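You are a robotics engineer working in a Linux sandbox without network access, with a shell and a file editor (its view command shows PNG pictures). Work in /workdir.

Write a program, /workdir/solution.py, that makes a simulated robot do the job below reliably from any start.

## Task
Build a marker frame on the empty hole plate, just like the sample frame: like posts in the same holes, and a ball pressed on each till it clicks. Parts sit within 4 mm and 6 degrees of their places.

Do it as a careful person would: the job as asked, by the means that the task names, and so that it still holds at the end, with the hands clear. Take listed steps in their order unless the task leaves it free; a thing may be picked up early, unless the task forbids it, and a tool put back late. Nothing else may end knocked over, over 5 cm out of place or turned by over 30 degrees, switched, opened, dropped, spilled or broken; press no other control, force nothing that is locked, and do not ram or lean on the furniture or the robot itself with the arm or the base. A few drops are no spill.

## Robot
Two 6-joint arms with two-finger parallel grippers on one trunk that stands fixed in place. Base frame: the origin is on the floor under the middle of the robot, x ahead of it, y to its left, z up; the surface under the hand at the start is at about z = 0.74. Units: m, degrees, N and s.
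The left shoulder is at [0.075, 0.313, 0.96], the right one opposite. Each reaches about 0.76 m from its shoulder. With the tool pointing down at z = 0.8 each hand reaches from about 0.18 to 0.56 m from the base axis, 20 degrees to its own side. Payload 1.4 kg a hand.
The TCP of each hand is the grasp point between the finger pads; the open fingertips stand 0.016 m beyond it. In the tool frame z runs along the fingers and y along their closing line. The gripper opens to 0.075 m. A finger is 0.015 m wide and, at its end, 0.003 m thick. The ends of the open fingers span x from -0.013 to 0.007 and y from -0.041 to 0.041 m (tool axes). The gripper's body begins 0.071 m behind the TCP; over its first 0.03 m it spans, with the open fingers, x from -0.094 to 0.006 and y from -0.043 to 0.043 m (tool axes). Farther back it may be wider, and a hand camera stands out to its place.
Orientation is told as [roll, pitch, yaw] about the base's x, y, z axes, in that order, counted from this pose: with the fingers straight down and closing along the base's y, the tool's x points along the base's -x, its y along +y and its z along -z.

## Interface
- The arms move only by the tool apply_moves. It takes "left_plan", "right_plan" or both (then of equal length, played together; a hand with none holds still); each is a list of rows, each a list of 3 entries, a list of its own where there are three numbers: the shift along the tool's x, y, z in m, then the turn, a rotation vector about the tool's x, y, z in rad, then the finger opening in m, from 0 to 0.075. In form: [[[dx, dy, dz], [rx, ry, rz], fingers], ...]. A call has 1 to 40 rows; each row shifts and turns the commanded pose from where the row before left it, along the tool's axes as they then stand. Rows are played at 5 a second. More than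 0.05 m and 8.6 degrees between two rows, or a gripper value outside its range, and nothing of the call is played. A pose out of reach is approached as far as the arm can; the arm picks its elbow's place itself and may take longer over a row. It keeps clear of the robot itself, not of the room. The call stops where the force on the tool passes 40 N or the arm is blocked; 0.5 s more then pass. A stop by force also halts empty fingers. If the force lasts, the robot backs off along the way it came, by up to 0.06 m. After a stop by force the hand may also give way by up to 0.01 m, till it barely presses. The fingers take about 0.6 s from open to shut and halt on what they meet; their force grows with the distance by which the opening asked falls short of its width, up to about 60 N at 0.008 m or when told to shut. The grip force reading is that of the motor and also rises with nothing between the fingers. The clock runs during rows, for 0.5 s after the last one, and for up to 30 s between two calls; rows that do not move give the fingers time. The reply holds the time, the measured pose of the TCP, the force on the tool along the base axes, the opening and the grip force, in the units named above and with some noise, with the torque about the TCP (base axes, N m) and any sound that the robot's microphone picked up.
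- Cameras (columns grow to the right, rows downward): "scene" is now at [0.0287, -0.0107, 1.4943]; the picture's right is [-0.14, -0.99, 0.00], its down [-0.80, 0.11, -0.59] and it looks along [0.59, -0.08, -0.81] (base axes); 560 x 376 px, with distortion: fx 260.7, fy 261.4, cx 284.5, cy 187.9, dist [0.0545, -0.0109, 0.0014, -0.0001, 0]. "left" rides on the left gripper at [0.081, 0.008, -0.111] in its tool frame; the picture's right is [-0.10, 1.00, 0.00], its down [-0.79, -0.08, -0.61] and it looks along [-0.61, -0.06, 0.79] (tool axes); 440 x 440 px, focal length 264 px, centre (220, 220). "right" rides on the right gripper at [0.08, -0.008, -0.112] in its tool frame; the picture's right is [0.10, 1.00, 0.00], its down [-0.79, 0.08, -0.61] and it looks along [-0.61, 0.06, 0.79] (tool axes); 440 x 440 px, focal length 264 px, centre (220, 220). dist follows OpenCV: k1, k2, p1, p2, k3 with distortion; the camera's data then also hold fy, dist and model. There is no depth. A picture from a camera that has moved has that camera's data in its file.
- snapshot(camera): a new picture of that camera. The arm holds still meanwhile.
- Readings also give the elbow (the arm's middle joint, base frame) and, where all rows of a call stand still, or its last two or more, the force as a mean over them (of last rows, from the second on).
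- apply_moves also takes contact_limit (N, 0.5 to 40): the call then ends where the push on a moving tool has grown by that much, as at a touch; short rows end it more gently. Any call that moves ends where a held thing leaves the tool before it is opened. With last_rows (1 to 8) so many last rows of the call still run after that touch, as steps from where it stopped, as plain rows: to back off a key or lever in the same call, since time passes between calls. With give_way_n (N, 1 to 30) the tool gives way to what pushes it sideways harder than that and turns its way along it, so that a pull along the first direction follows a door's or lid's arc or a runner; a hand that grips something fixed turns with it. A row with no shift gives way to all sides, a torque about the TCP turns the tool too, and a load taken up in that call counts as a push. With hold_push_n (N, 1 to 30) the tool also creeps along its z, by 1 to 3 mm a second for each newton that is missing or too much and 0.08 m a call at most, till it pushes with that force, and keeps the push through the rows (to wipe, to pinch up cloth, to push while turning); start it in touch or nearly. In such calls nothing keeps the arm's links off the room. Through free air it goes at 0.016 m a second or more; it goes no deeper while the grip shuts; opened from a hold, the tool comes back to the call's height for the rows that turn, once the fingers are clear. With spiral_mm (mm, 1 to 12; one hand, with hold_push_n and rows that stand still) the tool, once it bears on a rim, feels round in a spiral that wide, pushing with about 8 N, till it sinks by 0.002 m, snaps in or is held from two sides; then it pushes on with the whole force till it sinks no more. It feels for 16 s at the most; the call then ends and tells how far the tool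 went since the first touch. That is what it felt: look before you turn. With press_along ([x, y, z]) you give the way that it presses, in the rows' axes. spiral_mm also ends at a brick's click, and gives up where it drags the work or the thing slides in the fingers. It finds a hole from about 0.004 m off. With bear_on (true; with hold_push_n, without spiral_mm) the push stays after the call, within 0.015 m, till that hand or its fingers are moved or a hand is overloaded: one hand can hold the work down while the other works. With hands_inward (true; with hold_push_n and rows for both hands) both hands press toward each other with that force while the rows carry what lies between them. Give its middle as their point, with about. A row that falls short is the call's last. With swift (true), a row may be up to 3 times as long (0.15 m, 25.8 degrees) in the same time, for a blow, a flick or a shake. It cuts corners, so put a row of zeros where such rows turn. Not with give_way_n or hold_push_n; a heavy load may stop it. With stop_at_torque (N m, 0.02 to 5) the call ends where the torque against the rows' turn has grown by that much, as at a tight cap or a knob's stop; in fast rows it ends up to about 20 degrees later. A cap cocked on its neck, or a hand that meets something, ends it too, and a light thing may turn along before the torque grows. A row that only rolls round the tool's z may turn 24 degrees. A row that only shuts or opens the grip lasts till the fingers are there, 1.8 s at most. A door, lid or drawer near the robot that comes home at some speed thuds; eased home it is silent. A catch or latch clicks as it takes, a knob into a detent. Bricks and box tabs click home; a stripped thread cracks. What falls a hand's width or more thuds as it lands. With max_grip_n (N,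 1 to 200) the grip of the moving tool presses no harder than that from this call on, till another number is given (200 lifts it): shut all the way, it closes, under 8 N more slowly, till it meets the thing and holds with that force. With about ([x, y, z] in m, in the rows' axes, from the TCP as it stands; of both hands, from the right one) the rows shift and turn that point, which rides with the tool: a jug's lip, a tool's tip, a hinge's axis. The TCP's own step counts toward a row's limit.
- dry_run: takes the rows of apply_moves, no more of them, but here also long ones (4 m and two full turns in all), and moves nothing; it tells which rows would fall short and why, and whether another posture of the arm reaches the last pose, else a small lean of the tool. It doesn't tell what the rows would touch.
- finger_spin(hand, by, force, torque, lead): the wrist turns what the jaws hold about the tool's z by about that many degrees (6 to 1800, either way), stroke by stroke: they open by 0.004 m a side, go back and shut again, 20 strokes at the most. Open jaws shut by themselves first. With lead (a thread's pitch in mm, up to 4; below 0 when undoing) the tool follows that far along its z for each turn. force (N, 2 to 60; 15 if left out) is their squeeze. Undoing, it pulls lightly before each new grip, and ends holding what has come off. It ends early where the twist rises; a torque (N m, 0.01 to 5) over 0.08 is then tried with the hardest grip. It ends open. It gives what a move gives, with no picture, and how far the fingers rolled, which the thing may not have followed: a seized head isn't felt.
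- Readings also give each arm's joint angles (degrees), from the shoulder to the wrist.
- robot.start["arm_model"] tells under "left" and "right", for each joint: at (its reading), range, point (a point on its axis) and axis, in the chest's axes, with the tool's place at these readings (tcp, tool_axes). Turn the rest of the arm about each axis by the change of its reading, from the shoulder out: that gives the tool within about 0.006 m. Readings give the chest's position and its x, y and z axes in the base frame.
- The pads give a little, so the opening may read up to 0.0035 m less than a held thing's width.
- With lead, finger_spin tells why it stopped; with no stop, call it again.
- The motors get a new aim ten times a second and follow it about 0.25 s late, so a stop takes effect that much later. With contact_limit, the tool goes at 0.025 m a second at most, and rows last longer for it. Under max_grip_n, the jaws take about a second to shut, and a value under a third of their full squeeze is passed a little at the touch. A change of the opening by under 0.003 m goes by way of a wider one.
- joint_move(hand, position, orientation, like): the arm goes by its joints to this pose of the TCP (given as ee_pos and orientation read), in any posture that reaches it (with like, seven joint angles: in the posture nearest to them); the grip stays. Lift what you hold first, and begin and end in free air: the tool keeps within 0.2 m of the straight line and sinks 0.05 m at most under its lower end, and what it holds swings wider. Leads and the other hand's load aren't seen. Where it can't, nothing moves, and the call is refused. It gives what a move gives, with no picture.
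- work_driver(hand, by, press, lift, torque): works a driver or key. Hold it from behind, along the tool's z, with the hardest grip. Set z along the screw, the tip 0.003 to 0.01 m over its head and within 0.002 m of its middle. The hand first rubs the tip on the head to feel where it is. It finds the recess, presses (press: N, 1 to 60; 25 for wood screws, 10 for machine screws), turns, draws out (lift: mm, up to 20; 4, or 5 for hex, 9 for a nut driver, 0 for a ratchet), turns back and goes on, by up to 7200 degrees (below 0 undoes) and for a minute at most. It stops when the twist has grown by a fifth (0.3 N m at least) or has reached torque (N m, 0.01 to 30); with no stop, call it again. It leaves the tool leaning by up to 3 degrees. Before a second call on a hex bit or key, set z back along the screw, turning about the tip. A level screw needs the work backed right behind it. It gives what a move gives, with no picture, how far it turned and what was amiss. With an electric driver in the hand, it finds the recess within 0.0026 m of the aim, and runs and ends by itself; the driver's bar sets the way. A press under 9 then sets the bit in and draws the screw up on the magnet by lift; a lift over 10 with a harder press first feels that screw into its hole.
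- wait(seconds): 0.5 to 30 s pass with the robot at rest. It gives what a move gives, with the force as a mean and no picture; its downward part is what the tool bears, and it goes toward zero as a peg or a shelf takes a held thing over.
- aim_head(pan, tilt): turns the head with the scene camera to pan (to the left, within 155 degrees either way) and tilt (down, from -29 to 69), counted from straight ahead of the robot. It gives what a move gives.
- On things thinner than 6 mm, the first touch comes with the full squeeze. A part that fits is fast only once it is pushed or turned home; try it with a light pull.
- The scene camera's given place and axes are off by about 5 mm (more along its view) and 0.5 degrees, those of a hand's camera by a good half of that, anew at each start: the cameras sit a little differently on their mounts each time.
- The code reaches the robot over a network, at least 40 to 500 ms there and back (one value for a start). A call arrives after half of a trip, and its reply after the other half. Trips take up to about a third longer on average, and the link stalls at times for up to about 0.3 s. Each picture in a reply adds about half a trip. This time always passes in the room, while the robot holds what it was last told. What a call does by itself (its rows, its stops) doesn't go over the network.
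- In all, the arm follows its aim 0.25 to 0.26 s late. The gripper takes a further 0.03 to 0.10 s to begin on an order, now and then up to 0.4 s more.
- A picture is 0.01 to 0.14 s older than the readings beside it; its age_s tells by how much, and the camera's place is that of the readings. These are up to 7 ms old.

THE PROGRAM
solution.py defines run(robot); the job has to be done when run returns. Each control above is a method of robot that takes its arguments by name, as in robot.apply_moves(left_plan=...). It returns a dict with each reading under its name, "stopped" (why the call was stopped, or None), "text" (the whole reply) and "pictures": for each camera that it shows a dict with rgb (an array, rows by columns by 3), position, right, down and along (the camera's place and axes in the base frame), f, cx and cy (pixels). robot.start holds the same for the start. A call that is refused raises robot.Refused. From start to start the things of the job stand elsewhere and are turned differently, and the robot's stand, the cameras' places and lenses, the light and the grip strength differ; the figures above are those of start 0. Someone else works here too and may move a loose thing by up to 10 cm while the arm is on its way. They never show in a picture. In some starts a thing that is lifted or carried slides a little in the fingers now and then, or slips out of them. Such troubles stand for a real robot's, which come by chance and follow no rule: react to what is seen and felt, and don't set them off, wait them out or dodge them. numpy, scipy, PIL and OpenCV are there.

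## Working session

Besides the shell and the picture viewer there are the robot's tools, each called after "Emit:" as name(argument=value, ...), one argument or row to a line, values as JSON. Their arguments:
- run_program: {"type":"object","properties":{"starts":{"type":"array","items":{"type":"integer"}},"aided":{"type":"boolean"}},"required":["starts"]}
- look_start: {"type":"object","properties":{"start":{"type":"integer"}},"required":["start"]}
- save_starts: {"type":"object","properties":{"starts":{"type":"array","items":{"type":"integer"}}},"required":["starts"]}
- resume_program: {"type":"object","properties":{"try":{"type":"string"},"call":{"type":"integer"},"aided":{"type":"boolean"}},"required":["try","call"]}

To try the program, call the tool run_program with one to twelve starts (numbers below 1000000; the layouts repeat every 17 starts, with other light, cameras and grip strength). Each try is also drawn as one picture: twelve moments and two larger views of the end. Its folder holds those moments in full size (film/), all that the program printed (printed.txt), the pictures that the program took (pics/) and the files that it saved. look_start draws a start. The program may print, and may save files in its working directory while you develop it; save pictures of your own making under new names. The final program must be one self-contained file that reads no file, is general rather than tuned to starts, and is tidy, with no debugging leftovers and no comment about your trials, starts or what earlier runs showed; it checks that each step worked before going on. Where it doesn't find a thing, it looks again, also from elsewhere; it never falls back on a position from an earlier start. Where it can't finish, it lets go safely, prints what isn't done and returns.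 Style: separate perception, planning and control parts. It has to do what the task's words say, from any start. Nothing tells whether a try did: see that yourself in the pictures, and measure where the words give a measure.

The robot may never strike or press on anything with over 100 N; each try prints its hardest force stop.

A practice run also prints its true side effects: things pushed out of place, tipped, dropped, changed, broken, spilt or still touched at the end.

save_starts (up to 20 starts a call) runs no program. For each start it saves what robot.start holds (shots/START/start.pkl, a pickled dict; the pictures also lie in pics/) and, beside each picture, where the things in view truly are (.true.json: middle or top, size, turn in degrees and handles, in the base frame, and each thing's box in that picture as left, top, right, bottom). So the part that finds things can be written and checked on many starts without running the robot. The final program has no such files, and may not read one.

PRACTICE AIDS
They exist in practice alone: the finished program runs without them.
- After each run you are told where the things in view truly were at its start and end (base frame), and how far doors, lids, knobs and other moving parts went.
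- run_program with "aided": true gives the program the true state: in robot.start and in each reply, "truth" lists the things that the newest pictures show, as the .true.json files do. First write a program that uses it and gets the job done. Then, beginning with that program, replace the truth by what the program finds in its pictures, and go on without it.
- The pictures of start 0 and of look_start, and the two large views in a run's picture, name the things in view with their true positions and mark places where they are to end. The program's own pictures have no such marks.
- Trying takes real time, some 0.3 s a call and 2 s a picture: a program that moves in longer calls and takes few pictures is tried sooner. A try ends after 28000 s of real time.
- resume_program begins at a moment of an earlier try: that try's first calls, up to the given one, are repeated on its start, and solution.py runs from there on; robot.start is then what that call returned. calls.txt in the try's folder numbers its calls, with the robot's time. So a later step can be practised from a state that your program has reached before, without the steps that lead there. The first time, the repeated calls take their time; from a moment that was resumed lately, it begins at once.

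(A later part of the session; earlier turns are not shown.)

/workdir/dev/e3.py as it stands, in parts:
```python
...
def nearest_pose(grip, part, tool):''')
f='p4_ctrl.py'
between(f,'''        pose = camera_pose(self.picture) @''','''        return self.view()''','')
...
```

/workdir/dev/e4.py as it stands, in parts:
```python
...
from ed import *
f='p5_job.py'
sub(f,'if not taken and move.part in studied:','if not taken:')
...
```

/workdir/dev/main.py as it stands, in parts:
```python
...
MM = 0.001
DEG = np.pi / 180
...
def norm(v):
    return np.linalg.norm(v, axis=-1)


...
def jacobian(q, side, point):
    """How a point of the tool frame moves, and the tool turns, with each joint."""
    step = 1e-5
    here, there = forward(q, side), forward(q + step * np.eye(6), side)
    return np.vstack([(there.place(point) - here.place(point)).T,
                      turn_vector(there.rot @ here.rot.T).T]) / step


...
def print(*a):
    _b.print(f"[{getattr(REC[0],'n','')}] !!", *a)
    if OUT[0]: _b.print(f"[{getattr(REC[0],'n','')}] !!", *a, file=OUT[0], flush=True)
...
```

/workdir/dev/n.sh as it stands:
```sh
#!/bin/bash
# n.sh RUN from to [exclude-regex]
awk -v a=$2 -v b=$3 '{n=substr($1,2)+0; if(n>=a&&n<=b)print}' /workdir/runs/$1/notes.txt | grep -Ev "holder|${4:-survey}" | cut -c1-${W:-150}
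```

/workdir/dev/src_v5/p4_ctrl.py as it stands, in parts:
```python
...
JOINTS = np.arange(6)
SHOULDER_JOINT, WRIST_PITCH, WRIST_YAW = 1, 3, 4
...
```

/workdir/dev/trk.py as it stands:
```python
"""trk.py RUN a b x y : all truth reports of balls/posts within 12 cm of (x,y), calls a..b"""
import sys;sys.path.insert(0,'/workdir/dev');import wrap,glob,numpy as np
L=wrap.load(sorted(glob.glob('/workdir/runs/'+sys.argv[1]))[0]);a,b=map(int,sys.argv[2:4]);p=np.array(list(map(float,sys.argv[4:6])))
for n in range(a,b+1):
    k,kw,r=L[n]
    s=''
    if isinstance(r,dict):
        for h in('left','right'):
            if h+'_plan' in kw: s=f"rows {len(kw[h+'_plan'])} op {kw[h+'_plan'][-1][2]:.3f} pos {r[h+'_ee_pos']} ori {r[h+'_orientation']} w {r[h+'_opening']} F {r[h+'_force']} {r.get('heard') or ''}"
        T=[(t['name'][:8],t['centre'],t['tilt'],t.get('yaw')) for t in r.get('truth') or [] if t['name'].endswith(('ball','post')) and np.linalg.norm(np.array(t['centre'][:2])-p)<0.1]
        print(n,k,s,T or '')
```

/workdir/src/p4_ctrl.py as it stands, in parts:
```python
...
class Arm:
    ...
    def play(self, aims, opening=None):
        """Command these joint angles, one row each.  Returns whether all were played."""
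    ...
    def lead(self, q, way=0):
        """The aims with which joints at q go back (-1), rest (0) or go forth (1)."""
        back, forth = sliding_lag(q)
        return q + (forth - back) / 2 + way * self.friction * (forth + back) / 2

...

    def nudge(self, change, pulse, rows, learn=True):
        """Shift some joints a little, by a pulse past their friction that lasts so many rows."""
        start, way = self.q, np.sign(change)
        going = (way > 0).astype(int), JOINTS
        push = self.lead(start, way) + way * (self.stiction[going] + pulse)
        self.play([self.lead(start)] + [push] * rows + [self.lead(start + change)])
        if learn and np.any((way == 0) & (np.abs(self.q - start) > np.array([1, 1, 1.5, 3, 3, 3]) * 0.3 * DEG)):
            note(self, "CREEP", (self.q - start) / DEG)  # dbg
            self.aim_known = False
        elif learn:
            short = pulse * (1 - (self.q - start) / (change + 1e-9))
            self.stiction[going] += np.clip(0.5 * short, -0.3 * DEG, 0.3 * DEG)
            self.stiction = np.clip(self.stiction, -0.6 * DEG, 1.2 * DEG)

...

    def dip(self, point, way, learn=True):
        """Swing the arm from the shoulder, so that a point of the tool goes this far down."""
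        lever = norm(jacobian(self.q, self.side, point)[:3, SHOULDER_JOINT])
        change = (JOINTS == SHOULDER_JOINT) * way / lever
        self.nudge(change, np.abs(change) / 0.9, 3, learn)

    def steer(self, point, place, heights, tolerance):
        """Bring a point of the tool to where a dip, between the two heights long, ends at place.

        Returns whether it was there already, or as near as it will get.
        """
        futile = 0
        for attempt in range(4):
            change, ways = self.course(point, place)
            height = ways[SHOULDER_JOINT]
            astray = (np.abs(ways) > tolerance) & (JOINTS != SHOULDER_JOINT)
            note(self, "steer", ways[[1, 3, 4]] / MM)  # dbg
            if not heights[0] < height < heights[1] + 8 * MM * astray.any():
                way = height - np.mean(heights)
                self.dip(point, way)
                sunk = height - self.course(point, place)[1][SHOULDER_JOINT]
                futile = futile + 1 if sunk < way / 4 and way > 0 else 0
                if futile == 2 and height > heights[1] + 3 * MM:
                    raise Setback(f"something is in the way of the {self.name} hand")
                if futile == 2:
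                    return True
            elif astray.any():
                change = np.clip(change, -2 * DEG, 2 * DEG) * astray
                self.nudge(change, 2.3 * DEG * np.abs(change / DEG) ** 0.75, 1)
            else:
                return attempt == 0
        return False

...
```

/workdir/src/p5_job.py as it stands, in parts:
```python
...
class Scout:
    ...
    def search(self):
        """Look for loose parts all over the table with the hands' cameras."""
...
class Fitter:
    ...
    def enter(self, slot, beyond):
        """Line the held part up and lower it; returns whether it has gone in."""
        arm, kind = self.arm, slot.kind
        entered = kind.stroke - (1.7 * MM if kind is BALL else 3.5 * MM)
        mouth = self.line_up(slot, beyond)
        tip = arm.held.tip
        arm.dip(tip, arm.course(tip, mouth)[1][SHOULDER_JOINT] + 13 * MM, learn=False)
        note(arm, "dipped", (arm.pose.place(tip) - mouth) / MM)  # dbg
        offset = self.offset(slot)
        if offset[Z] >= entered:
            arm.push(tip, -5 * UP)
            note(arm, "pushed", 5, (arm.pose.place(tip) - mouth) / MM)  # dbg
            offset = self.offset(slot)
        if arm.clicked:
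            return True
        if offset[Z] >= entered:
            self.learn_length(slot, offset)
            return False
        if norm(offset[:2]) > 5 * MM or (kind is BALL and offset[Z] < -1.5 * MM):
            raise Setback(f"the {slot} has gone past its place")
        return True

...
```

```bash
cd /workdir; W=200 bash dev/n.sh 026_start55 272 280 'refit';  W=200 bash dev/n.sh 026_start55 296 308 'refit'; W=200 bash dev/n.sh 026_start55 355 366 'refit'; W=200 bash dev/n.sh 026_start61 396 406 'refit'; python3 dev/trk.py 026_start61 395 405 0.45 -0.27 | cut -c1-130; W=200 bash dev/n.sh 026_start64 162 172 'refit'
```

```text
[272]l dipped [ 2.36 -0.55 -0.69]  F=[-2.  3.  1.] w=22.5 
[273]l plate 2 [-0.26 -0.65 -0.99] [ 0.02 -0.02  0.05] 
[273]l held [0.01 0.01 0.01] size cue z 0.10 view 80.59 
[273] post 0.90 [-0.93  0.3  -0.04] 
[273]l gap [ 2.39 -1.03  8.76]  F=[-2.  3.  1.] w=22.5 
[274]l pushed 5 [ 0.3   0.28 -8.47]  F=[0. 1. 5.] w=22.5 
[275]l plate not seen 
[275]l held [-0.05 -0.01 -0.02] size cue z 0.12 view 79.71 
[275] post 0.39 [-3.56  0.47 -0.01] 
[275]l gap [ 2.27 -0.83 -0.01]  F=[0. 1. 5.] w=22.5 
[276]l STOPPED stopped in row 5 (left hand): the arm was blocked; the commanded pose is now the measured one t: 482.8 left_ee_pos: [0.676, -0.0174, 0.8209] left_orientation: [-2.9, -56.6, -17.4] left_
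[276]l pushed 9 [ 1.   -0.28 -1.46]  F=[-1.  1.  2.] w=22.5 snap
[276]       truth [('hole p', [0.634, 0.057, 0.75], 0), ('short ', [0.681, -0.013, 0.77], 3), ('marker', [0.68, -0.012, 0.802], 1)] thought [0.6849, -0.0142, 0.8045] 
[296]r steer [13.93  0.14 -0.14] 
[297]r steer [ 8.02 -0.56  0.45] 
[298]r plate 9 [ 0.66  0.22 -0.31] [0.02 0.05 0.06] 
[298]r held [0.06 0.07 0.02] size cue z -0.25 view 77.58 
[298] post 1.00 [-0.39 -0.1  -0.01] 
[298]r steer [ 7.77 -0.33  0.91] 
[299]r steer [ 8.16 -0.38  0.02] 
[300]r plate 9 [ 0.47  0.24 -0.1 ] [0.02 0.04 0.07] 
[300]r held [-0.02 -0.03 -0.01] size cue z -0.28 view 77.61 
[300] post 1.00 [-0.56 -0.18 -0.01] 
[300]r steer [ 7.81  0.01 -0.11] 
[300]       truth [('hole p', [0.634, 0.057, 0.75], 0), ('medium', [0.631, 0.036, 0.779], 0), ('marker', [0.631, 0.036, 0.836], 1)] thought [0.6357, 0.0362, 0.8405] 
[301]r dipped [ 2.83  1.96 -3.68]  F=[-2. -1.  0.] w=22.7 
[302]r plate 11 [ 0.14  0.49 -0.73] [-0.08  0.09  0.06] 
[302]r held [1.18 0.19 0.55] size cue z 1.01 view 77.01 
[302] post 1.00 [ 1.2   0.55 -0.01] 
[302]r gap [0.33 0.56 4.66]  F=[-2. -1.  0.] w=22.7 
[303]r STOPPED stopped in row 5 (right hand): the arm was blocked; the commanded pose is now the measured one t: 534.6 left_ee_pos: [0.2683, 0.4001, 0.9586] left_orientation: [-0.7, -3.2, 9.6] left_fo
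[303]r pushed 9 [-1.58 -0.7  -5.96]  F=[1. 0. 3.] w=22.7 snap
[303]       truth [('hole p', [0.634, 0.057, 0.75], 0), ('medium', [0.631, 0.036, 0.779], 2), ('marker', [0.632, 0.037, 0.82], 0)] thought [0.6351, 0.0368, 0.822] 
[355]l steer [ 8.23 -0.25  0.53] 
[356]l plate 3 [ 0.01  0.36 -0.06] [ 0.02 -0.01  0.02] 
[356]l held [0.   0.2  0.02] size cue z 1.57 view 69.50 
[356] post 1.00 [-0.31  0.04 -0.  ] 
[356]l steer [ 8.21 -0.07  0.08] 
[356]       truth [('hole p', [0.634, 0.057, 0.75], 0), ('short ', [0.679, 0.137, 0.77], 0), ('marker', [0.68, 0.136, 0.82], 0)] thought [0.6827, 0.1371, 0.8229] 
[357]l dipped [-0.53 -0.91 -4.98]  F=[-1. -1.  1.] w=22.8 
[358]l plate 3 [-0.61 -0.46 -0.69] [-0.01  0.06 -0.07] 
[358]l held [ 0.02 -0.01  0.01] size cue z 1.63 view 68.56 
[358] post 1.00 [-0.17 -0.2   0.  ] 
[358]l gap [-0.34  0.35  4.7 ]  F=[-1. -1.  1.] w=22.8 
[359]l STOPPED stopped in row 5 (left hand): the arm was blocked; the commanded pose is now the measured one t: 640.0 left_ee_pos: [0.6736, 0.1348, 0.8212] left_orientation: [-1.6, -44.8, -12.6] left_
[359]l pushed 9 [-1.22  0.23 -2.55]  F=[-0.  1.  0.] w=22.8 
[361]l STOPPED stopped in row 7 (left hand): the arm was blocked; the commanded pose is now the measured one t: 643.6 left_ee_pos: [0.6745, 0.1349, 0.8166] left_orientation: [-1.5, -44.9, -12.6] left_
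[361]l pushed 14 [-0.28  0.37 -7.21]  F=[-1.  1.  2.] w=22.8 snap
[361]       truth [('hole p', [0.634, 0.057, 0.75], 0), ('short ', [0.678, 0.137, 0.77], 0), ('marker', [0.678, 0.137, 0.802], 1)] thought [0.6805, 0.137, 0.8027] 
[396]r steer [9.7  0.3  0.77] 
[397]r plate 7 [-0.79  0.67  0.09] [-0.01 -0.06  0.15] 
[397]r held [-0.01 -0.19  0.  ] size cue z -0.45 view 64.94 
[397] post 0.87 [-0.55 -0.55 -0.01] 
[397]r steer [9.76 0.2  0.27] 
[397]       truth [('hole p', [0.485, 0.078, 0.75], 0), ('short ', [0.534, 0.009, 0.77], 0), ('marker', [0.534, 0.009, 0.82], 1)] thought [0.5366, 0.0096, 0.8246] 
[398]r dipped [ 2.09  1.08 -3.56]  F=[0. 0. 1.] w=22.9 
[399]r plate 7 [-0.74 -0.04 -0.73] [-0.14  0.    0.04] 
[399]r held [-0.04  0.17 -0.03] size cue z -0.37 view 64.33 
[399] post 0.87 [-0.61 -0.56 -0.02] 
[399]r gap [2.17 1.72 6.18]  F=[0. 0. 1.] w=22.9 
[400]r pushed 9 [-1.69 -2.2  -5.21]  F=[ 0.  0. 10.] w=22.9 
[401]r STOPPED stopped in row 4 (right hand): the arm was blocked; the commanded pose is now the measured one t: 757.5 left_ee_pos: [0.2684, 0.3933, 0.9594] left_orientation: [-0.9, 0.7, 9.4] left_for
[401]r pushed 14 [ 0.4 -1.1 -6.3]  F=[-2. -0.  4.] w=22.9 snap
[401]       truth [('hole p', [0.485, 0.078, 0.75], 0), ('short ', [0.534, 0.009, 0.77], 1), ('marker', [0.534, 0.009, 0.802], 0)] thought [0.5369, 0.0081, 0.8053] 
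395 apply_moves rows 3 op 0.000 pos [0.5304, 0.0056, 0.8243] ori [2.1, -35.7, 34.5] w 0.0229 F [-1.4, -1.7, -0.4]  
396 apply_moves rows 3 op 0.000 pos [0.5315, 0.0063, 0.8252] ori [2.1, -36.0, 34.6] w 0.0229 F [0.2, -0.1, -0.4]  
397 snapshot  
398 apply_moves rows 5 op 0.000 pos [0.5314, 0.0059, 0.8122] ori [2.1, -35.4, 34.5] w 0.0229 F [0.4, 0.1, 1.4]  
399 snapshot  
400 apply_moves rows 4 op 0.000 pos [0.5297, 0.0038, 0.807] ori [1.9, -35.1, 34.7] w 0.0229 F [0.1, 0.3, 9.7]  
401 apply_moves rows 4 op 0.000 pos [0.5317, 0.0048, 0.8059] ori [2.1, -35.5, 34.5] w 0.0229 F [-1.5, -0.1, 3.5] snap 
402 joint_move  
403 apply_moves rows 2 op 0.000 pos [0.5318, 0.0056, 0.8067] ori [2.1, -35.6, 34.5] w 0.0229 F [-0.5, -1.0, -1.0]  
404 apply_moves rows 2 op 0.000 pos [0.5315, 0.0061, 0.8068] ori [2.1, -35.6, 34.6] w 0.0229 F [-1.2, -0.3, -0.8]  
405 apply_moves rows 2 op 0.045 pos [0.5318, 0.0057, 0.8069] ori [2.1, -35.7, 34.5] w 0.0448 F [0.5, 0.3, -0.6]  
[163]l plate 8 [-0.64 -0.86 -0.28] [-0.    0.07 -0.12] 
[163]l held [-0.1  -0.1  -0.04] size cue z 0.38 view 39.07 
[163]l steer [10.89 -5.26 -0.17] 
[164]l steer [10.89 -1.23 -0.72] 
[165]l steer [10.92  0.98 -0.79] 
[166]l steer [10.79 -0.34 -0.78] 
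[167]l plate 8 [-0.08 -0.2  -0.36] [ 0.02  0.07 -0.02] 
[167]l held [ 0.15 -0.08  0.05] size cue z 0.97 view 39.82 
[167]l steer [10.81 -0.51 -0.08] 
[167]       truth [('hole p', [0.353, 0.034, 0.75], 0), ('long p', [0.277, -0.01, 0.814], 1)] thought [0.2726, -0.0133, 0.8153] 
[168]l STOPPED stopped in row 4 (left hand): the force on the tool passed its limit at 40 N (the readings are from after the stop); the commanded pose is now the measured one t: 335.2 left_ee_pos: [0.
[168]l dipped [-0.5   0.88 -1.76]  F=[0. 0. 2.] w=11.6 
[169]l plate 8 [ 0.12 -0.25 -0.29] [ 0.04  0.07 -0.06] 
[169]l held [-0.33 -0.09 -0.12] size cue z -0.00 view 38.21 
[169]l gap [-0.65  0.59 13.45]  F=[0. 0. 2.] w=11.6 
[171]l pushed 5 [-1.42  1.67 -2.75]  F=[ 1. -0.  8.] w=11.6 
[172]l plate 8 [-0.74  0.51 -1.28] [ 0.21  0.21 -0.09] 
[172]l held [ 0.01 -0.04  0.  ] size cue z 0.36 view 38.01 
[172]l gap [-0.68  0.54 13.39]  F=[ 1. -0.  8.] w=11.6 
[172]       truth [('hole p', [0.353, 0.034, 0.75], 0), ('long p', [0.274, -0.007, 0.803], 1)] thought [0.2695, -0.0097, 0.8032] 
[172]l held [ 0.62  0.05 -1.91] size cue z -1.31 view 38.02 
```

```bash
cd /workdir; python3 - <<'E'
import sys;sys.path.insert(0,'dev');from ed import *
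sub('p4_ctrl.py','''    def nudge(self, change, pulse, rows, learn=True):
        """Shift some joints a little, by a pulse past their friction that lasts so many rows."""
        start, way = self.q, np.sign(change)
        going = (way > 0).astype(int), JOINTS
        push = self.lead(start, way) + way * (self.stiction[going] + pulse)
        self.play([self.lead(start)] + [push] * rows + [self.lead(start + change)])
''','''    def nudge(self, change, pulse, shares, learn=True):
        """Shift some joints a little, by a pulse past their friction; each share of it lasts one row."""
        start, way = self.q, np.sign(change)
        going = (way > 0).astype(int), JOINTS
        pushes = [self.lead(start, way) + way * (self.stiction[going] + share * pulse) for share in shares]
        self.play([self.lead(start), *pushes, self.lead(start + change)])
''')
sub('p4_ctrl.py','''    def dip(self, point, way, learn=True):
        """Swing the arm from the shoulder, so that a point of the tool goes this far down."""
        lever = norm(jacobian(self.q, self.side, point)[:3, SHOULDER_JOINT])
        change = (JOINTS == SHOULDER_JOINT) * way / lever
        self.nudge(change, np.abs(change) / 0.9, 3, learn)
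''','''    def dip(self, point, way, to_touch=False):
        """Swing the arm from the shoulder, so that a point of the tool goes this far down; gently if to a touch."""
        lever = norm(jacobian(self.q, self.side, point)[:3, SHOULDER_JOINT])
        change = (JOINTS == SHOULDER_JOINT) * way / lever
        shares = (0.2, 0.4, 0.6, 0.8, 1, 1) if to_touch else (1, 1, 1)
        self.nudge(change, np.abs(change) / 0.9, shares, learn=not to_touch)
''')
sub('p4_ctrl.py','np.abs(change / DEG) ** 0.75, 1)','np.abs(change / DEG) ** 0.75, [1])')
sub('p5_job.py','+ 13 * MM, learn=False)','+ 13 * MM, to_touch=True)')
E
bash dev/build.sh; python3 dev/final.py; grep -n "dip(\|nudge(" src/*.py
cat > dev/stats.py <<'E'
"""stats.py PATTERN : entering attempts per part"""
import sys,glob,re,collections
for pat in sys.argv[1:]:
    C={'ball':collections.Counter(),'post':collections.Counter()};ev=collections.Counter()
    for f in sorted(glob.glob(f'/workdir/runs/{pat}/notes.txt')):
        kind=None;n=0
        for l in list(open(f))+['MOVE x end']:
            if 'MOVE ' in l and 'MOVED' not in l:
                if kind and n:C[kind][n]+=1
                kind='ball' if 'ball at' in l else 'post';n=0
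            elif ' dipped ' in l:n+=1
            elif 'STOPPED' in l:ev[re.search(r'hand\): (.{20})',l).group(1) if 'hand):' in l else l[:60]]+=1
            elif '!!' in l:ev[l.split('!!')[1].strip()[:50]]+=1
            elif re.search('OFF|CREEP|SEARCH|SET DOWN|WIDE|PLATE MOVED',l):ev[re.search('OFF|CREEP|SEARCH|SET DOWN|WIDE|PLATE MOVED',l).group(0)]+=1
    print(pat,{k:sorted(v.items()) for k,v in C.items()});print('  ',dict(ev))
E
python3 dev/stats.py '025_*' '026_*'
```

```text
2539 lines; longest 118
src/p4_ctrl.py:143:    def nudge(self, change, pulse, shares, learn=True):
src/p4_ctrl.py:168:    def dip(self, point, way, to_touch=False):
src/p4_ctrl.py:173:        self.nudge(change, np.abs(change) / 0.9, shares, learn=not to_touch)
src/p4_ctrl.py:188:                self.dip(point, way)
src/p4_ctrl.py:197:                self.nudge(change, 2.3 * DEG * np.abs(change / DEG) ** 0.75, [1])
src/p5_job.py:376:        arm.dip(tip, arm.course(tip, mouth)[1][SHOULDER_JOINT] + 13 * MM, to_touch=True)
025_* {'ball': [(1, 44), (2, 3), (3, 1), (5, 1)], 'post': [(1, 45), (2, 2), (3, 1)]}
   {'SET DOWN': 14, 'The frame is complete.': 8, 'the arm was blocked;': 5, 'WIDE': 5, 'the force on the too': 1, 'the ball has moved': 2, 'the held thing left ': 1, 'the left arm was stopped: stopped in row 10 (left ': 1, 'the ball at A3 does not go on': 1, 'OFF': 5, 'CREEP': 9}
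026_* {'ball': [(1, 49), (2, 4), (5, 1)], 'post': [(1, 52), (2, 1), (3, 1)]}
   {'the ball is not where it was': 3, 'WIDE': 11, 'The frame is complete.': 9, 'OFF': 4, 'CREEP': 7, 'the held thing left ': 1, 'the left arm was stopped: stopped in row 10 (left ': 1, 'SEARCH': 1, 'SET DOWN': 4, 'the ball has moved': 1, 'PLATE MOVED': 2, 'the arm was blocked;': 6, 'the force on the too': 1}
```

Emit:
run_program(
  starts=[70,73,75,76,77,79,82,83,72,69,81,78],
  aided=true,
)

```text
start 70: the program ran to its end; ended at 831 s after 389 calls; force stops 0; side effects: none; picture: runs/027_start70/film.png
truly, at the start (base frame, m): hole plate middle [0.395, 0.0, 0.75], turned 173.0 degrees; short post middle [0.57, 0.095, 0.765], turned -63.0 degrees; short post middle [0.389, 0.15, 0.765], turned -135.0 degrees; medium post middle [0.404, 0.254, 0.779], turned -65.0 degrees; medium post middle [0.432, 0.313, 0.779], turned -65.0 degrees; long post middle [0.449, 0.275, 0.788], turned -65.0 degrees; marker ball middle [0.618, -0.139, 0.756], turned -52.0 degrees; marker ball middle [0.446, -0.214, 0.756], turned 100.0 degrees; marker ball middle [0.509, -0.316, 0.756], turned 146.0 degrees; marker ball middle [0.49, 0.125, 0.756], turned -116.0 degrees; marker ball middle [0.627, 0.025, 0.756], turned 179.0 degrees; marker ball middle [0.574, -0.276, 0.756], turned 61.0 degrees; post holder middle [0.427, 0.264, 0.75], turned -65.0 degrees; ball holder middle [0.525, -0.19, 0.748], turned -90.0 degrees
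truly, at the end (base frame, m): hole plate middle [0.395, 0.0, 0.75], turned 173.0 degrees; short post middle [0.471, 0.036, 0.77], turned -71.0 degrees; short post middle [0.323, 0.055, 0.77], turned -153.0 degrees; medium post middle [0.415, -0.007, 0.779], turned -101.0 degrees; medium post middle [0.309, -0.044, 0.779], turned -61.0 degrees; long post middle [0.359, -0.05, 0.788], turned -90.0 degrees; long post middle [0.458, -0.063, 0.788], turned -107.0 degrees; marker ball middle [0.459, -0.063, 0.838], turned -42.0 degrees; marker ball middle [0.323, 0.055, 0.802], turned 142.0 degrees; marker ball middle [0.359, -0.05, 0.838], turned -178.0 degrees; marker ball middle [0.309, -0.044, 0.82], turned -141.0 degrees; marker ball middle [0.471, 0.036, 0.802], turned 161.0 degrees; marker ball middle [0.415, -0.007, 0.82], turned 109.0 degrees; post holder middle [0.426, 0.264, 0.75], turned -65.0 degrees; ball holder middle [0.525, -0.19, 0.748], turned -90.0 degrees
[389] !! The frame is complete.

start 73: the program ran to its end; ended at 720 s after 402 calls; force stops 0; side effects: none; picture: runs/027_start73/film.png
truly, at the start (base frame, m): hole plate middle [0.531, 0.088, 0.75], turned -85.0 degrees; short post middle [0.656, 0.112, 0.765], turned 112.0 degrees; short post middle [0.489, 0.421, 0.765], turned 137.0 degrees; medium post middle [0.437, 0.329, 0.779], turned -108.0 degrees; medium post middle [0.498, 0.354, 0.779], turned -108.0 degrees; long post middle [0.472, 0.274, 0.788], turned -108.0 degrees; long post middle [0.485, 0.314, 0.788], turned -108.0 degrees; marker ball middle [0.429, -0.232, 0.768], turned -156.0 degrees; marker ball middle [0.614, -0.2, 0.756], turned -98.0 degrees; marker ball middle [0.491, -0.281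, 0.756], turned 158.0 degrees; marker ball middle [0.416, 0.091, 0.756], turned 83.0 degrees; marker ball middle [0.405, -0.035, 0.751], turned -79.0 degrees; marker ball middle [0.629, -0.154, 0.756], turned -169.0 degrees; post holder middle [0.461, 0.321, 0.75], turned -108.0 degrees; ball holder middle [0.434, -0.17, 0.748], turned -82.0 degrees
truly, at the end (base frame, m): hole plate middle [0.531, 0.088, 0.75], turned -85.0 degrees; short post middle [0.492, 0.006, 0.77], turned 94.0 degrees; short post middle [0.479, 0.155, 0.77], turned 101.0 degrees; medium post middle [0.591, 0.014, 0.779], turned -143.0 degrees; medium post middle [0.533, 0.109, 0.779], turned -131.0 degrees; long post middle [0.587, 0.064, 0.788], turned -166.0 degrees; long post middle [0.578, 0.163, 0.788], turned -154.0 degrees; marker ball middle [0.492, 0.006, 0.802], turned -132.0 degrees; marker ball middle [0.591, 0.014, 0.82], turned -80.0 degrees; marker ball middle [0.587, 0.064, 0.838], turned -159.0 degrees; marker ball middle [0.533, 0.109, 0.82], turned 94.0 degrees; marker ball middle [0.579, 0.163, 0.838], turned 57.0 degrees; marker ball middle [0.479, 0.155, 0.802], turned -138.0 degrees; post holder middle [0.461, 0.321, 0.75], turned -108.0 degrees; ball holder middle [0.434, -0.17, 0.748], turned -82.0 degrees
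[402] !! The frame is complete.

start 75: the program ran to its end; ended at 1074 s after 515 calls; force stops 0; side effects: none; picture: runs/027_start75/film.png
truly, at the start (base frame, m): hole plate middle [0.431, 0.03, 0.75], turned -178.0 degrees; short post middle [0.405, 0.277, 0.765], turned 18.0 degrees; short post middle [0.448, 0.299, 0.765], turned -92.0 degrees; medium post middle [0.524, 0.222, 0.779], turned -115.0 degrees; medium post middle [0.587, 0.24, 0.779], turned -115.0 degrees; long post middle [0.552, 0.163, 0.788], turned -115.0 degrees; long post middle [0.569, 0.202, 0.788], turned -115.0 degrees; marker ball middle [0.487, -0.056, 0.752], turned 81.0 degrees; marker ball middle [0.525, -0.106, 0.756], turned 104.0 degrees; marker ball middle [0.586, -0.145, 0.756], turned 75.0 degrees; marker ball middle [0.618, -0.288, 0.756], turned 50.0 degrees; marker ball middle [0.636, -0.232, 0.756], turned -62.0 degrees; marker ball middle [0.346, -0.119, 0.756], turned -1.0 degrees; ball holder middle [0.419, -0.14, 0.748], turned -81.0 degrees
truly, at the end (base frame, m): hole plate middle [0.431, 0.03, 0.75], turned -178.0 degrees; short post middle [0.5, 0.079, 0.77], turned -6.0 degrees; short post middle [0.35, 0.073, 0.77], turned -135.0 degrees; medium post middle [0.354, -0.027, 0.779], turned -115.0 degrees; medium post middle [0.452, 0.027, 0.779], turned -137.0 degrees; long post middle [0.503, -0.021, 0.788], turned -173.0 degrees; long post middle [0.403, -0.025, 0.788], turned -174.0 degrees; marker ball middle [0.354, -0.027, 0.82], turned 165.0 degrees; marker ball middle [0.404, -0.025, 0.838], turned 110.0 degrees; marker ball middle [0.504, -0.021, 0.838], turned 87.0 degrees; marker ball middle [0.452, 0.027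, 0.82], turned 74.0 degrees; marker ball middle [0.5, 0.079, 0.802], turned -21.0 degrees; marker ball middle [0.35, 0.073, 0.802], turned 39.0 degrees; ball holder middle [0.419, -0.14, 0.748], turned -81.0 degrees; post holder middle [0.546, 0.212, 0.75], turned -115.0 degrees
[373] !! the ball is not where it was
[383] !! the ball is not where it was
[393] !! the ball is not where it was
[403] !! the ball is not where it was
[424] !! something is in the way of the right hand
[515] !! The frame is complete.

start 76: the program ran to its end; ended at 948 s after 455 calls; force stops 0; side effects: none; picture: runs/027_start76/film.png
truly, at the start (base frame, m): hole plate middle [0.546, -0.042, 0.75], turned -91.0 degrees; short post middle [0.44, 0.317, 0.765], turned -148.0 degrees; short post middle [0.402, 0.329, 0.765], turned 112.0 degrees; medium post middle [0.474, 0.198, 0.779], turned -122.0 degrees; medium post middle [0.539, 0.207, 0.779], turned -122.0 degrees; long post middle [0.494, 0.135, 0.788], turned -122.0 degrees; long post middle [0.517, 0.171, 0.788], turned -122.0 degrees; marker ball middle [0.419, -0.054, 0.756], turned -118.0 degrees; marker ball middle [0.435, -0.255, 0.756], turned -164.0 degrees; marker ball middle [0.626, -0.274, 0.756], turned 155.0 degrees; marker ball middle [0.447, -0.19, 0.756], turned -54.0 degrees; marker ball middle [0.521, -0.249, 0.768], turned -68.0 degrees; ball holder middle [0.535, -0.263, 0.748], turned -92.0 degrees; post holder middle [0.495, 0.184, 0.75], turned -122.0 degrees
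truly, at the end (base frame, m): hole plate middle [0.546, -0.042, 0.75], turned -91.0 degrees; short post middle [0.501, 0.03, 0.77], turned 175.0 degrees; short post middle [0.499, -0.12, 0.77], turned 75.0 degrees; medium post middle [0.598, -0.122, 0.779], turned -147.0 degrees; medium post middle [0.55, -0.021, 0.779], turned -146.0 degrees; long post middle [0.599, -0.072, 0.788], turned -141.0 degrees; long post middle [0.601, 0.028, 0.788], turned -162.0 degrees; marker ball middle [0.501, 0.03, 0.802], turned -111.0 degrees; marker ball middle [0.499, -0.12, 0.802], turned -151.0 degrees; marker ball middle [0.598, -0.122, 0.82], turned 179.0 degrees; marker ball middle [0.599, -0.072, 0.838], turned -71.0 degrees; marker ball middle [0.601, 0.028, 0.838], turned -30.0 degrees; marker ball middle [0.55, -0.021, 0.82], turned -44.0 degrees; ball holder middle [0.535, -0.263, 0.748], turned -92.0 degrees; post holder middle [0.496, 0.183, 0.75], turned -122.0 degrees
[455] !! The frame is complete.

start 77: the program ran to its end; ended at 784 s after 426 calls; force stops 0; side effects: none; picture: runs/027_start77/film.png
truly, at the start (base frame, m): hole plate middle [0.459, 0.076, 0.75], turned 0.0 degrees; short post middle [0.657, 0.291, 0.765], turned -54.0 degrees; short post middle [0.689, 0.188, 0.765], turned 109.0 degrees; medium post middle [0.515, 0.251, 0.779], turned -85.0 degrees; medium post middle [0.561, 0.297, 0.779], turned -85.0 degrees; long post middle [0.568, 0.213, 0.788], turned -85.0 degrees; long post middle [0.564, 0.255, 0.788], turned -85.0 degrees; marker ball middle [0.438, -0.306, 0.756], turned 91.0 degrees; marker ball middle [0.44, -0.18, 0.756], turned -43.0 degrees; marker ball middle [0.558, -0.314,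 0.756], turned 87.0 degrees; marker ball middle [0.56, -0.212, 0.751], turned 119.0 degrees; marker ball middle [0.644, 0.007, 0.756], turned 94.0 degrees; marker ball middle [0.413, -0.038, 0.756], turned -121.0 degrees; post holder middle [0.54, 0.253, 0.75], turned -85.0 degrees; ball holder middle [0.513, -0.161, 0.748], turned -114.0 degrees
truly, at the end (base frame, m): hole plate middle [0.459, 0.076, 0.75], turned 0.0 degrees; short post middle [0.538, 0.03, 0.77], turned -77.0 degrees; short post middle [0.388, 0.029, 0.77], turned 85.0 degrees; medium post middle [0.438, 0.08, 0.779], turned -108.0 degrees; medium post middle [0.538, 0.129, 0.779], turned -37.0 degrees; long post middle [0.388, 0.129, 0.788], turned -103.0 degrees; long post middle [0.488, 0.129, 0.788], turned -49.0 degrees; marker ball middle [0.538, 0.03, 0.802], turned 127.0 degrees; marker ball middle [0.388, 0.029, 0.802], turned 30.0 degrees; marker ball middle [0.388, 0.129, 0.838], turned 142.0 degrees; marker ball middle [0.438, 0.08, 0.82], turned -161.0 degrees; marker ball middle [0.538, 0.129, 0.82], turned 94.0 degrees; marker ball middle [0.488, 0.129, 0.838], turned -98.0 degrees; post holder middle [0.539, 0.253, 0.75], turned -85.0 degrees; ball holder middle [0.512, -0.161, 0.748], turned -114.0 degrees
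[426] !! The frame is complete.

start 79: the program ran to its end; ended at 888 s after 445 calls; force stops 1, the hardest at 40 N; side effects: none; picture: runs/027_start79/film.png
truly, at the start (base frame, m): hole plate middle [0.555, 0.087, 0.75], turned -83.0 degrees; short post middle [0.386, 0.403, 0.765], turned 104.0 degrees; short post middle [0.416, -0.012, 0.765], turned 74.0 degrees; medium post middle [0.387, 0.29, 0.779], turned -65.0 degrees; medium post middle [0.414, 0.349, 0.779], turned -65.0 degrees; long post middle [0.45, 0.273, 0.788], turned -65.0 degrees; long post middle [0.432, 0.311, 0.788], turned -65.0 degrees; marker ball middle [0.601, -0.063, 0.756], turned 12.0 degrees; marker ball middle [0.412, 0.187, 0.756], turned -174.0 degrees; marker ball middle [0.523, -0.055, 0.756], turned -64.0 degrees; marker ball middle [0.443, -0.125, 0.756], turned -105.0 degrees; marker ball middle [0.634, -0.116, 0.756], turned -9.0 degrees; marker ball middle [0.413, -0.179, 0.756], turned -128.0 degrees; post holder middle [0.409, 0.3, 0.75], turned -65.0 degrees; ball holder middle [0.525, -0.14, 0.748], turned -90.0 degrees
truly, at the end (base frame, m): hole plate middle [0.555, 0.087, 0.75], turned -83.0 degrees; short post middle [0.5, 0.152, 0.77], turned 67.0 degrees; short post middle [0.519, 0.003, 0.77], turned 69.0 degrees; medium post middle [0.556, 0.109, 0.779], turned -85.0 degrees; medium post middle [0.619, 0.016, 0.779], turned -77.0 degrees; long post middle [0.599, 0.165, 0.788], turned -77.0 degrees; long post middle [0.612, 0.066, 0.788], turned -75.0 degrees; marker ball middle [0.519, 0.003, 0.802], turned 23.0 degrees; marker ball middle [0.5, 0.152, 0.802], turned 79.0 degrees; marker ball middle [0.556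, 0.109, 0.82], turned -105.0 degrees; marker ball middle [0.599, 0.165, 0.838], turned -69.0 degrees; marker ball middle [0.619, 0.016, 0.82], turned -3.0 degrees; marker ball middle [0.612, 0.066, 0.838], turned -121.0 degrees; post holder middle [0.41, 0.3, 0.75], turned -65.0 degrees; ball holder middle [0.525, -0.14, 0.748], turned -90.0 degrees
[256] !! the ball is not where it was
[445] !! The frame is complete.

start 82: the program ran to its end; ended at 835 s after 445 calls; force stops 0; side effects: none; picture: runs/027_start82/film.png
truly, at the start (base frame, m): hole plate middle [0.553, -0.088, 0.75], turned -89.0 degrees; short post middle [0.748, 0.136, 0.765], turned 39.0 degrees; short post middle [0.376, 0.035, 0.765], turned 125.0 degrees; medium post middle [0.513, 0.169, 0.779], turned -74.0 degrees; medium post middle [0.55, 0.223, 0.779], turned -74.0 degrees; long post middle [0.573, 0.142, 0.788], turned -74.0 degrees; long post middle [0.561, 0.183, 0.788], turned -74.0 degrees; marker ball middle [0.403, -0.073, 0.756], turned -21.0 degrees; marker ball middle [0.422, -0.374, 0.756], turned -91.0 degrees; marker ball middle [0.583, -0.415, 0.756], turned -109.0 degrees; marker ball middle [0.644, -0.28, 0.756], turned 44.0 degrees; marker ball middle [0.418, -0.2, 0.756], turned 81.0 degrees; marker ball middle [0.528, -0.238, 0.756], turned -170.0 degrees; post holder middle [0.537, 0.176, 0.75], turned -74.0 degrees; ball holder middle [0.572, -0.31, 0.748], turned -104.0 degrees
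truly, at the end (base frame, m): hole plate middle [0.553, -0.088, 0.75], turned -89.0 degrees; short post middle [0.509, -0.168, 0.77], turned -12.0 degrees; short post middle [0.506, -0.018, 0.77], turned 107.0 degrees; medium post middle [0.609, -0.166, 0.779], turned -109.0 degrees; medium post middle [0.557, -0.067, 0.779], turned -86.0 degrees; long post middle [0.608, -0.116, 0.788], turned -103.0 degrees; long post middle [0.605, -0.016, 0.788], turned -86.0 degrees; marker ball middle [0.506, -0.018, 0.802], turned -20.0 degrees; marker ball middle [0.606, -0.016, 0.838], turned -48.0 degrees; marker ball middle [0.557, -0.067, 0.82], turned -74.0 degrees; marker ball middle [0.608, -0.116, 0.838], turned 96.0 degrees; marker ball middle [0.609, -0.166, 0.82], turned 75.0 degrees; marker ball middle [0.509, -0.168, 0.802], turned -134.0 degrees; ball holder middle [0.572, -0.31, 0.748], turned -104.0 degrees; post holder middle [0.536, 0.175, 0.75], turned -74.0 degrees
[445] !! The frame is complete.

start 83: the program ran to its end; ended at 856 s after 466 calls; force stops 0; side effects: none; picture: runs/027_start83/film.png
truly, at the start (base frame, m): hole plate middle [0.494, 0.068, 0.75], turned 31.0 degrees; short post middle [0.521, 0.367, 0.765], turned -33.0 degrees; short post middle [0.349, 0.298, 0.765], turned -138.0 degrees; medium post middle [0.464, 0.277, 0.779], turned -90.0 degrees; medium post middle [0.514, 0.319, 0.779], turned -90.0 degrees; long post middle [0.514, 0.235, 0.788], turned -90.0 degrees; long post middle [0.514, 0.277, 0.788], turned -90.0 degrees; marker ball middle [0.642, -0.109, 0.756], turned 10.0 degrees; marker ball middle [0.592, -0.248, 0.756], turned 68.0 degrees; marker ball middle [0.644,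 -0.166, 0.756], turned -92.0 degrees; marker ball middle [0.402, -0.145, 0.756], turned 133.0 degrees; marker ball middle [0.614, -0.086, 0.754], turned -94.0 degrees; marker ball middle [0.461, -0.096, 0.756], turned 130.0 degrees; post holder middle [0.489, 0.277, 0.75], turned -90.0 degrees
truly, at the end (base frame, m): hole plate middle [0.494, 0.068, 0.75], turned 31.0 degrees; short post middle [0.456, -0.008, 0.77], turned -117.0 degrees; short post middle [0.586, 0.068, 0.77], turned -140.0 degrees; medium post middle [0.534, 0.154, 0.779], turned -102.0 degrees; medium post middle [0.474, 0.06, 0.779], turned -120.0 degrees; long post middle [0.405, 0.078, 0.788], turned -119.0 degrees; long post middle [0.491, 0.129, 0.788], turned -60.0 degrees; marker ball middle [0.474, 0.061, 0.82], turned 51.0 degrees; marker ball middle [0.405, 0.078, 0.838], turned 111.0 degrees; marker ball middle [0.586, 0.068, 0.802], turned -53.0 degrees; marker ball middle [0.534, 0.154, 0.82], turned -179.0 degrees; marker ball middle [0.491, 0.129, 0.838], turned -15.0 degrees; marker ball middle [0.456, -0.008, 0.802], turned 166.0 degrees; post holder middle [0.489, 0.277, 0.75], turned -90.0 degrees; ball holder middle [0.525, -0.14, 0.748], turned -90.0 degrees
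[232] !! the ball is not where it was
[466] !! The frame is complete.

start 72: the program ran to its end; ended at 777 s after 500 calls; force stops 0; side effects: none; picture: runs/027_start72/film.png
truly, at the start (base frame, m): hole plate middle [0.658, 0.059, 0.75], turned 95.0 degrees; short post middle [0.578, 0.273, 0.765], turned 83.0 degrees; short post middle [0.539, 0.285, 0.765], turned 159.0 degrees; medium post middle [0.425, 0.261, 0.779], turned -77.0 degrees; medium post middle [0.464, 0.314, 0.779], turned -77.0 degrees; long post middle [0.483, 0.232, 0.788], turned -77.0 degrees; long post middle [0.474, 0.273, 0.788], turned -77.0 degrees; marker ball middle [0.459, -0.132, 0.768], turned 74.0 degrees; marker ball middle [0.583, -0.235, 0.756], turned -31.0 degrees; marker ball middle [0.465, -0.004, 0.756], turned 177.0 degrees; marker ball middle [0.686, -0.18, 0.756], turned 92.0 degrees; marker ball middle [0.482, -0.224, 0.756], turned -28.0 degrees; marker ball middle [0.512, -0.267, 0.756], turned 97.0 degrees; post holder middle [0.449, 0.267, 0.75], turned -77.0 degrees
truly, at the end (base frame, m): hole plate middle [0.637, 0.055, 0.75], turned 91.0 degrees; short post middle [0.685, -0.016, 0.77], turned -22.0 degrees; short post middle [0.682, 0.135, 0.77], turned -175.0 degrees; medium post middle [0.634, 0.033, 0.779], turned -94.0 degrees; medium post middle [0.581, 0.132, 0.779], turned -100.0 degrees; long post middle [0.583, 0.082, 0.788], turned -88.0 degrees; long post middle [0.585, -0.017, 0.788], turned -64.0 degrees; marker ball middle [0.685, -0.016, 0.802], turned 103.0 degrees; marker ball middle [0.583, 0.082, 0.838], turned 10.0 degrees; marker ball middle [0.581, 0.132, 0.82], turned -176.0 degrees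; marker ball middle [0.634, 0.033, 0.82], turned 104.0 degrees; marker ball middle [0.682, 0.134, 0.802], turned 8.0 degrees; marker ball middle [0.585, -0.018, 0.838], turned 121.0 degrees; post holder middle [0.449, 0.267, 0.75], turned -77.0 degrees; ball holder middle [0.503, -0.122, 0.748], turned -85.0 degrees
[500] !! The frame is complete.

start 69: the program ran to its end; ended at 965 s after 519 calls; force stops 0; side effects: none; picture: runs/027_start69/film.png
truly, at the start (base frame, m): hole plate middle [0.435, -0.064, 0.75], turned 37.0 degrees; short post middle [0.339, 0.226, 0.765], turned -83.0 degrees; short post middle [0.695, 0.077, 0.765], turned 48.0 degrees; medium post middle [0.499, 0.182, 0.779], turned -79.0 degrees; medium post middle [0.54, 0.232, 0.779], turned -79.0 degrees; long post middle [0.555, 0.15, 0.788], turned -79.0 degrees; long post middle [0.548, 0.191, 0.788], turned -79.0 degrees; marker ball middle [0.409, -0.234, 0.756], turned 143.0 degrees; marker ball middle [0.614, 0.007, 0.756], turned 144.0 degrees; marker ball middle [0.642, -0.282, 0.756], turned -94.0 degrees; marker ball middle [0.427, -0.373, 0.756], turned 178.0 degrees; marker ball middle [0.483, -0.352, 0.768], turned 137.0 degrees; marker ball middle [0.52, -0.195, 0.755], turned 61.0 degrees; ball holder middle [0.509, -0.293, 0.748], turned -96.0 degrees; post holder middle [0.523, 0.186, 0.75], turned -79.0 degrees
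truly, at the end (base frame, m): hole plate middle [0.435, -0.064, 0.75], turned 37.0 degrees; short post middle [0.406, -0.144, 0.77], turned -96.0 degrees; short post middle [0.526, -0.054, 0.77], turned 5.0 degrees; medium post middle [0.466, 0.026, 0.779], turned -110.0 degrees; medium post middle [0.416, -0.074, 0.779], turned -133.0 degrees; long post middle [0.346, -0.064, 0.788], turned -86.0 degrees; long post middle [0.426, -0.004, 0.788], turned -68.0 degrees; marker ball middle [0.346, -0.064, 0.838], turned 173.0 degrees; marker ball middle [0.526, -0.054, 0.802], turned 138.0 degrees; marker ball middle [0.406, -0.144, 0.802], turned -71.0 degrees; marker ball middle [0.466, 0.026, 0.82], turned -127.0 degrees; marker ball middle [0.426, -0.004, 0.838], turned -176.0 degrees; marker ball middle [0.416, -0.074, 0.82], turned -159.0 degrees; ball holder middle [0.509, -0.293, 0.748], turned -96.0 degrees; post holder middle [0.523, 0.186, 0.75], turned -79.0 degrees
[419] !! the ball is not where it was
[519] !! The frame is complete.

start 81: the program ran to its end; ended at 778 s after 381 calls; force stops 0; side effects: none; picture: runs/027_start81/film.png
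truly, at the start (base frame, m): hole plate middle [0.353, 0.034, 0.75], turned 65.0 degrees; short post middle [0.539, 0.029, 0.765], turned -29.0 degrees; short post middle [0.534, 0.266, 0.765], turned 140.0 degrees; medium post middle [0.411, 0.291, 0.779], turned -107.0 degrees; medium post middle [0.471, 0.317, 0.779], turned -107.0 degrees; long post middle [0.447, 0.236, 0.788], turned -107.0 degrees; long post middle [0.459, 0.276, 0.788], turned -107.0 degrees; marker ball middle [0.586, -0.276, 0.756], turned -117.0 degrees; marker ball middle [0.619, 0.125, 0.756], turned 119.0 degrees; marker ball middle [0.426, -0.156, 0.756], turned -12.0 degrees; marker ball middle [0.551, 0.115, 0.756], turned 166.0 degrees; marker ball middle [0.418, -0.22, 0.756], turned 65.0 degrees; marker ball middle [0.646, -0.054, 0.756], turned 1.0 degrees; post holder middle [0.435, 0.284, 0.75], turned -107.0 degrees; ball holder middle [0.525, -0.19, 0.748], turned -90.0 degrees
truly, at the end (base frame, m): hole plate middle [0.353, 0.034, 0.75], turned 65.0 degrees; short post middle [0.428, 0.085, 0.77], turned -29.0 degrees; short post middle [0.365, -0.05, 0.77], turned 86.0 degrees; medium post middle [0.338, 0.128, 0.779], turned -136.0 degrees; medium post middle [0.341, 0.016, 0.779], turned 170.0 degrees; long post middle [0.274, -0.008, 0.788], turned -167.0 degrees; long post middle [0.317, 0.083, 0.788], turned -172.0 degrees; marker ball middle [0.338, 0.129, 0.82], turned -62.0 degrees; marker ball middle [0.365, -0.05, 0.802], turned 88.0 degrees; marker ball middle [0.341, 0.016, 0.82], turned 11.0 degrees; marker ball middle [0.428, 0.085, 0.802], turned 155.0 degrees; marker ball middle [0.274, -0.008, 0.838], turned 105.0 degrees; marker ball middle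 [0.317, 0.083, 0.838], turned 32.0 degrees; post holder middle [0.435, 0.284, 0.75], turned -107.0 degrees; ball holder middle [0.525, -0.19, 0.748], turned -90.0 degrees
[381] !! The frame is complete.

start 78: the program ran to its end; ended at 742 s after 423 calls; force stops 0; side effects: none; picture: runs/027_start78/film.png
truly, at the start (base frame, m): hole plate middle [0.485, 0.077, 0.75], turned 93.0 degrees; short post middle [0.555, 0.412, 0.765], turned -41.0 degrees; short post middle [0.591, 0.25, 0.765], turned -140.0 degrees; medium post middle [0.428, 0.311, 0.779], turned -121.0 degrees; medium post middle [0.493, 0.321, 0.779], turned -121.0 degrees; long post middle [0.449, 0.249, 0.788], turned -121.0 degrees; long post middle [0.471, 0.285, 0.788], turned -121.0 degrees; marker ball middle [0.499, -0.127, 0.768], turned 91.0 degrees; marker ball middle [0.623, -0.119, 0.756], turned -11.0 degrees; marker ball middle [0.5, -0.223, 0.756], turned 48.0 degrees; marker ball middle [0.606, 0.0, 0.756], turned 112.0 degrees; marker ball middle [0.42, -0.167, 0.756], turned 131.0 degrees; marker ball middle [0.651, -0.205, 0.751], turned -143.0 degrees; post holder middle [0.45, 0.298, 0.75], turned -121.0 degrees; ball holder middle [0.514, -0.137, 0.748], turned -82.0 degrees
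truly, at the end (base frame, m): hole plate middle [0.485, 0.077, 0.75], turned 93.0 degrees; short post middle [0.527, 0.158, 0.77], turned -70.0 degrees; short post middle [0.534, 0.008, 0.77], turned 166.0 degrees; medium post middle [0.482, 0.056, 0.779], turned -128.0 degrees; medium post middle [0.427, 0.154, 0.779], turned -163.0 degrees; long post middle [0.434, 0.004, 0.788], turned -151.0 degrees; long post middle [0.429, 0.104, 0.788], turned -175.0 degrees; marker ball middle [0.482, 0.056, 0.82], turned 109.0 degrees; marker ball middle [0.534, 0.008, 0.802], turned 7.0 degrees; marker ball middle [0.434, 0.004, 0.838], turned 7.0 degrees; marker ball middle [0.427, 0.154, 0.82], turned 160.0 degrees; marker ball middle [0.527, 0.158, 0.802], turned 167.0 degrees; marker ball middle [0.429, 0.104, 0.838], turned -60.0 degrees; post holder middle [0.449, 0.298, 0.75], turned -121.0 degrees; ball holder middle [0.514, -0.137, 0.748], turned -82.0 degrees
[423] !! The frame is complete.
```

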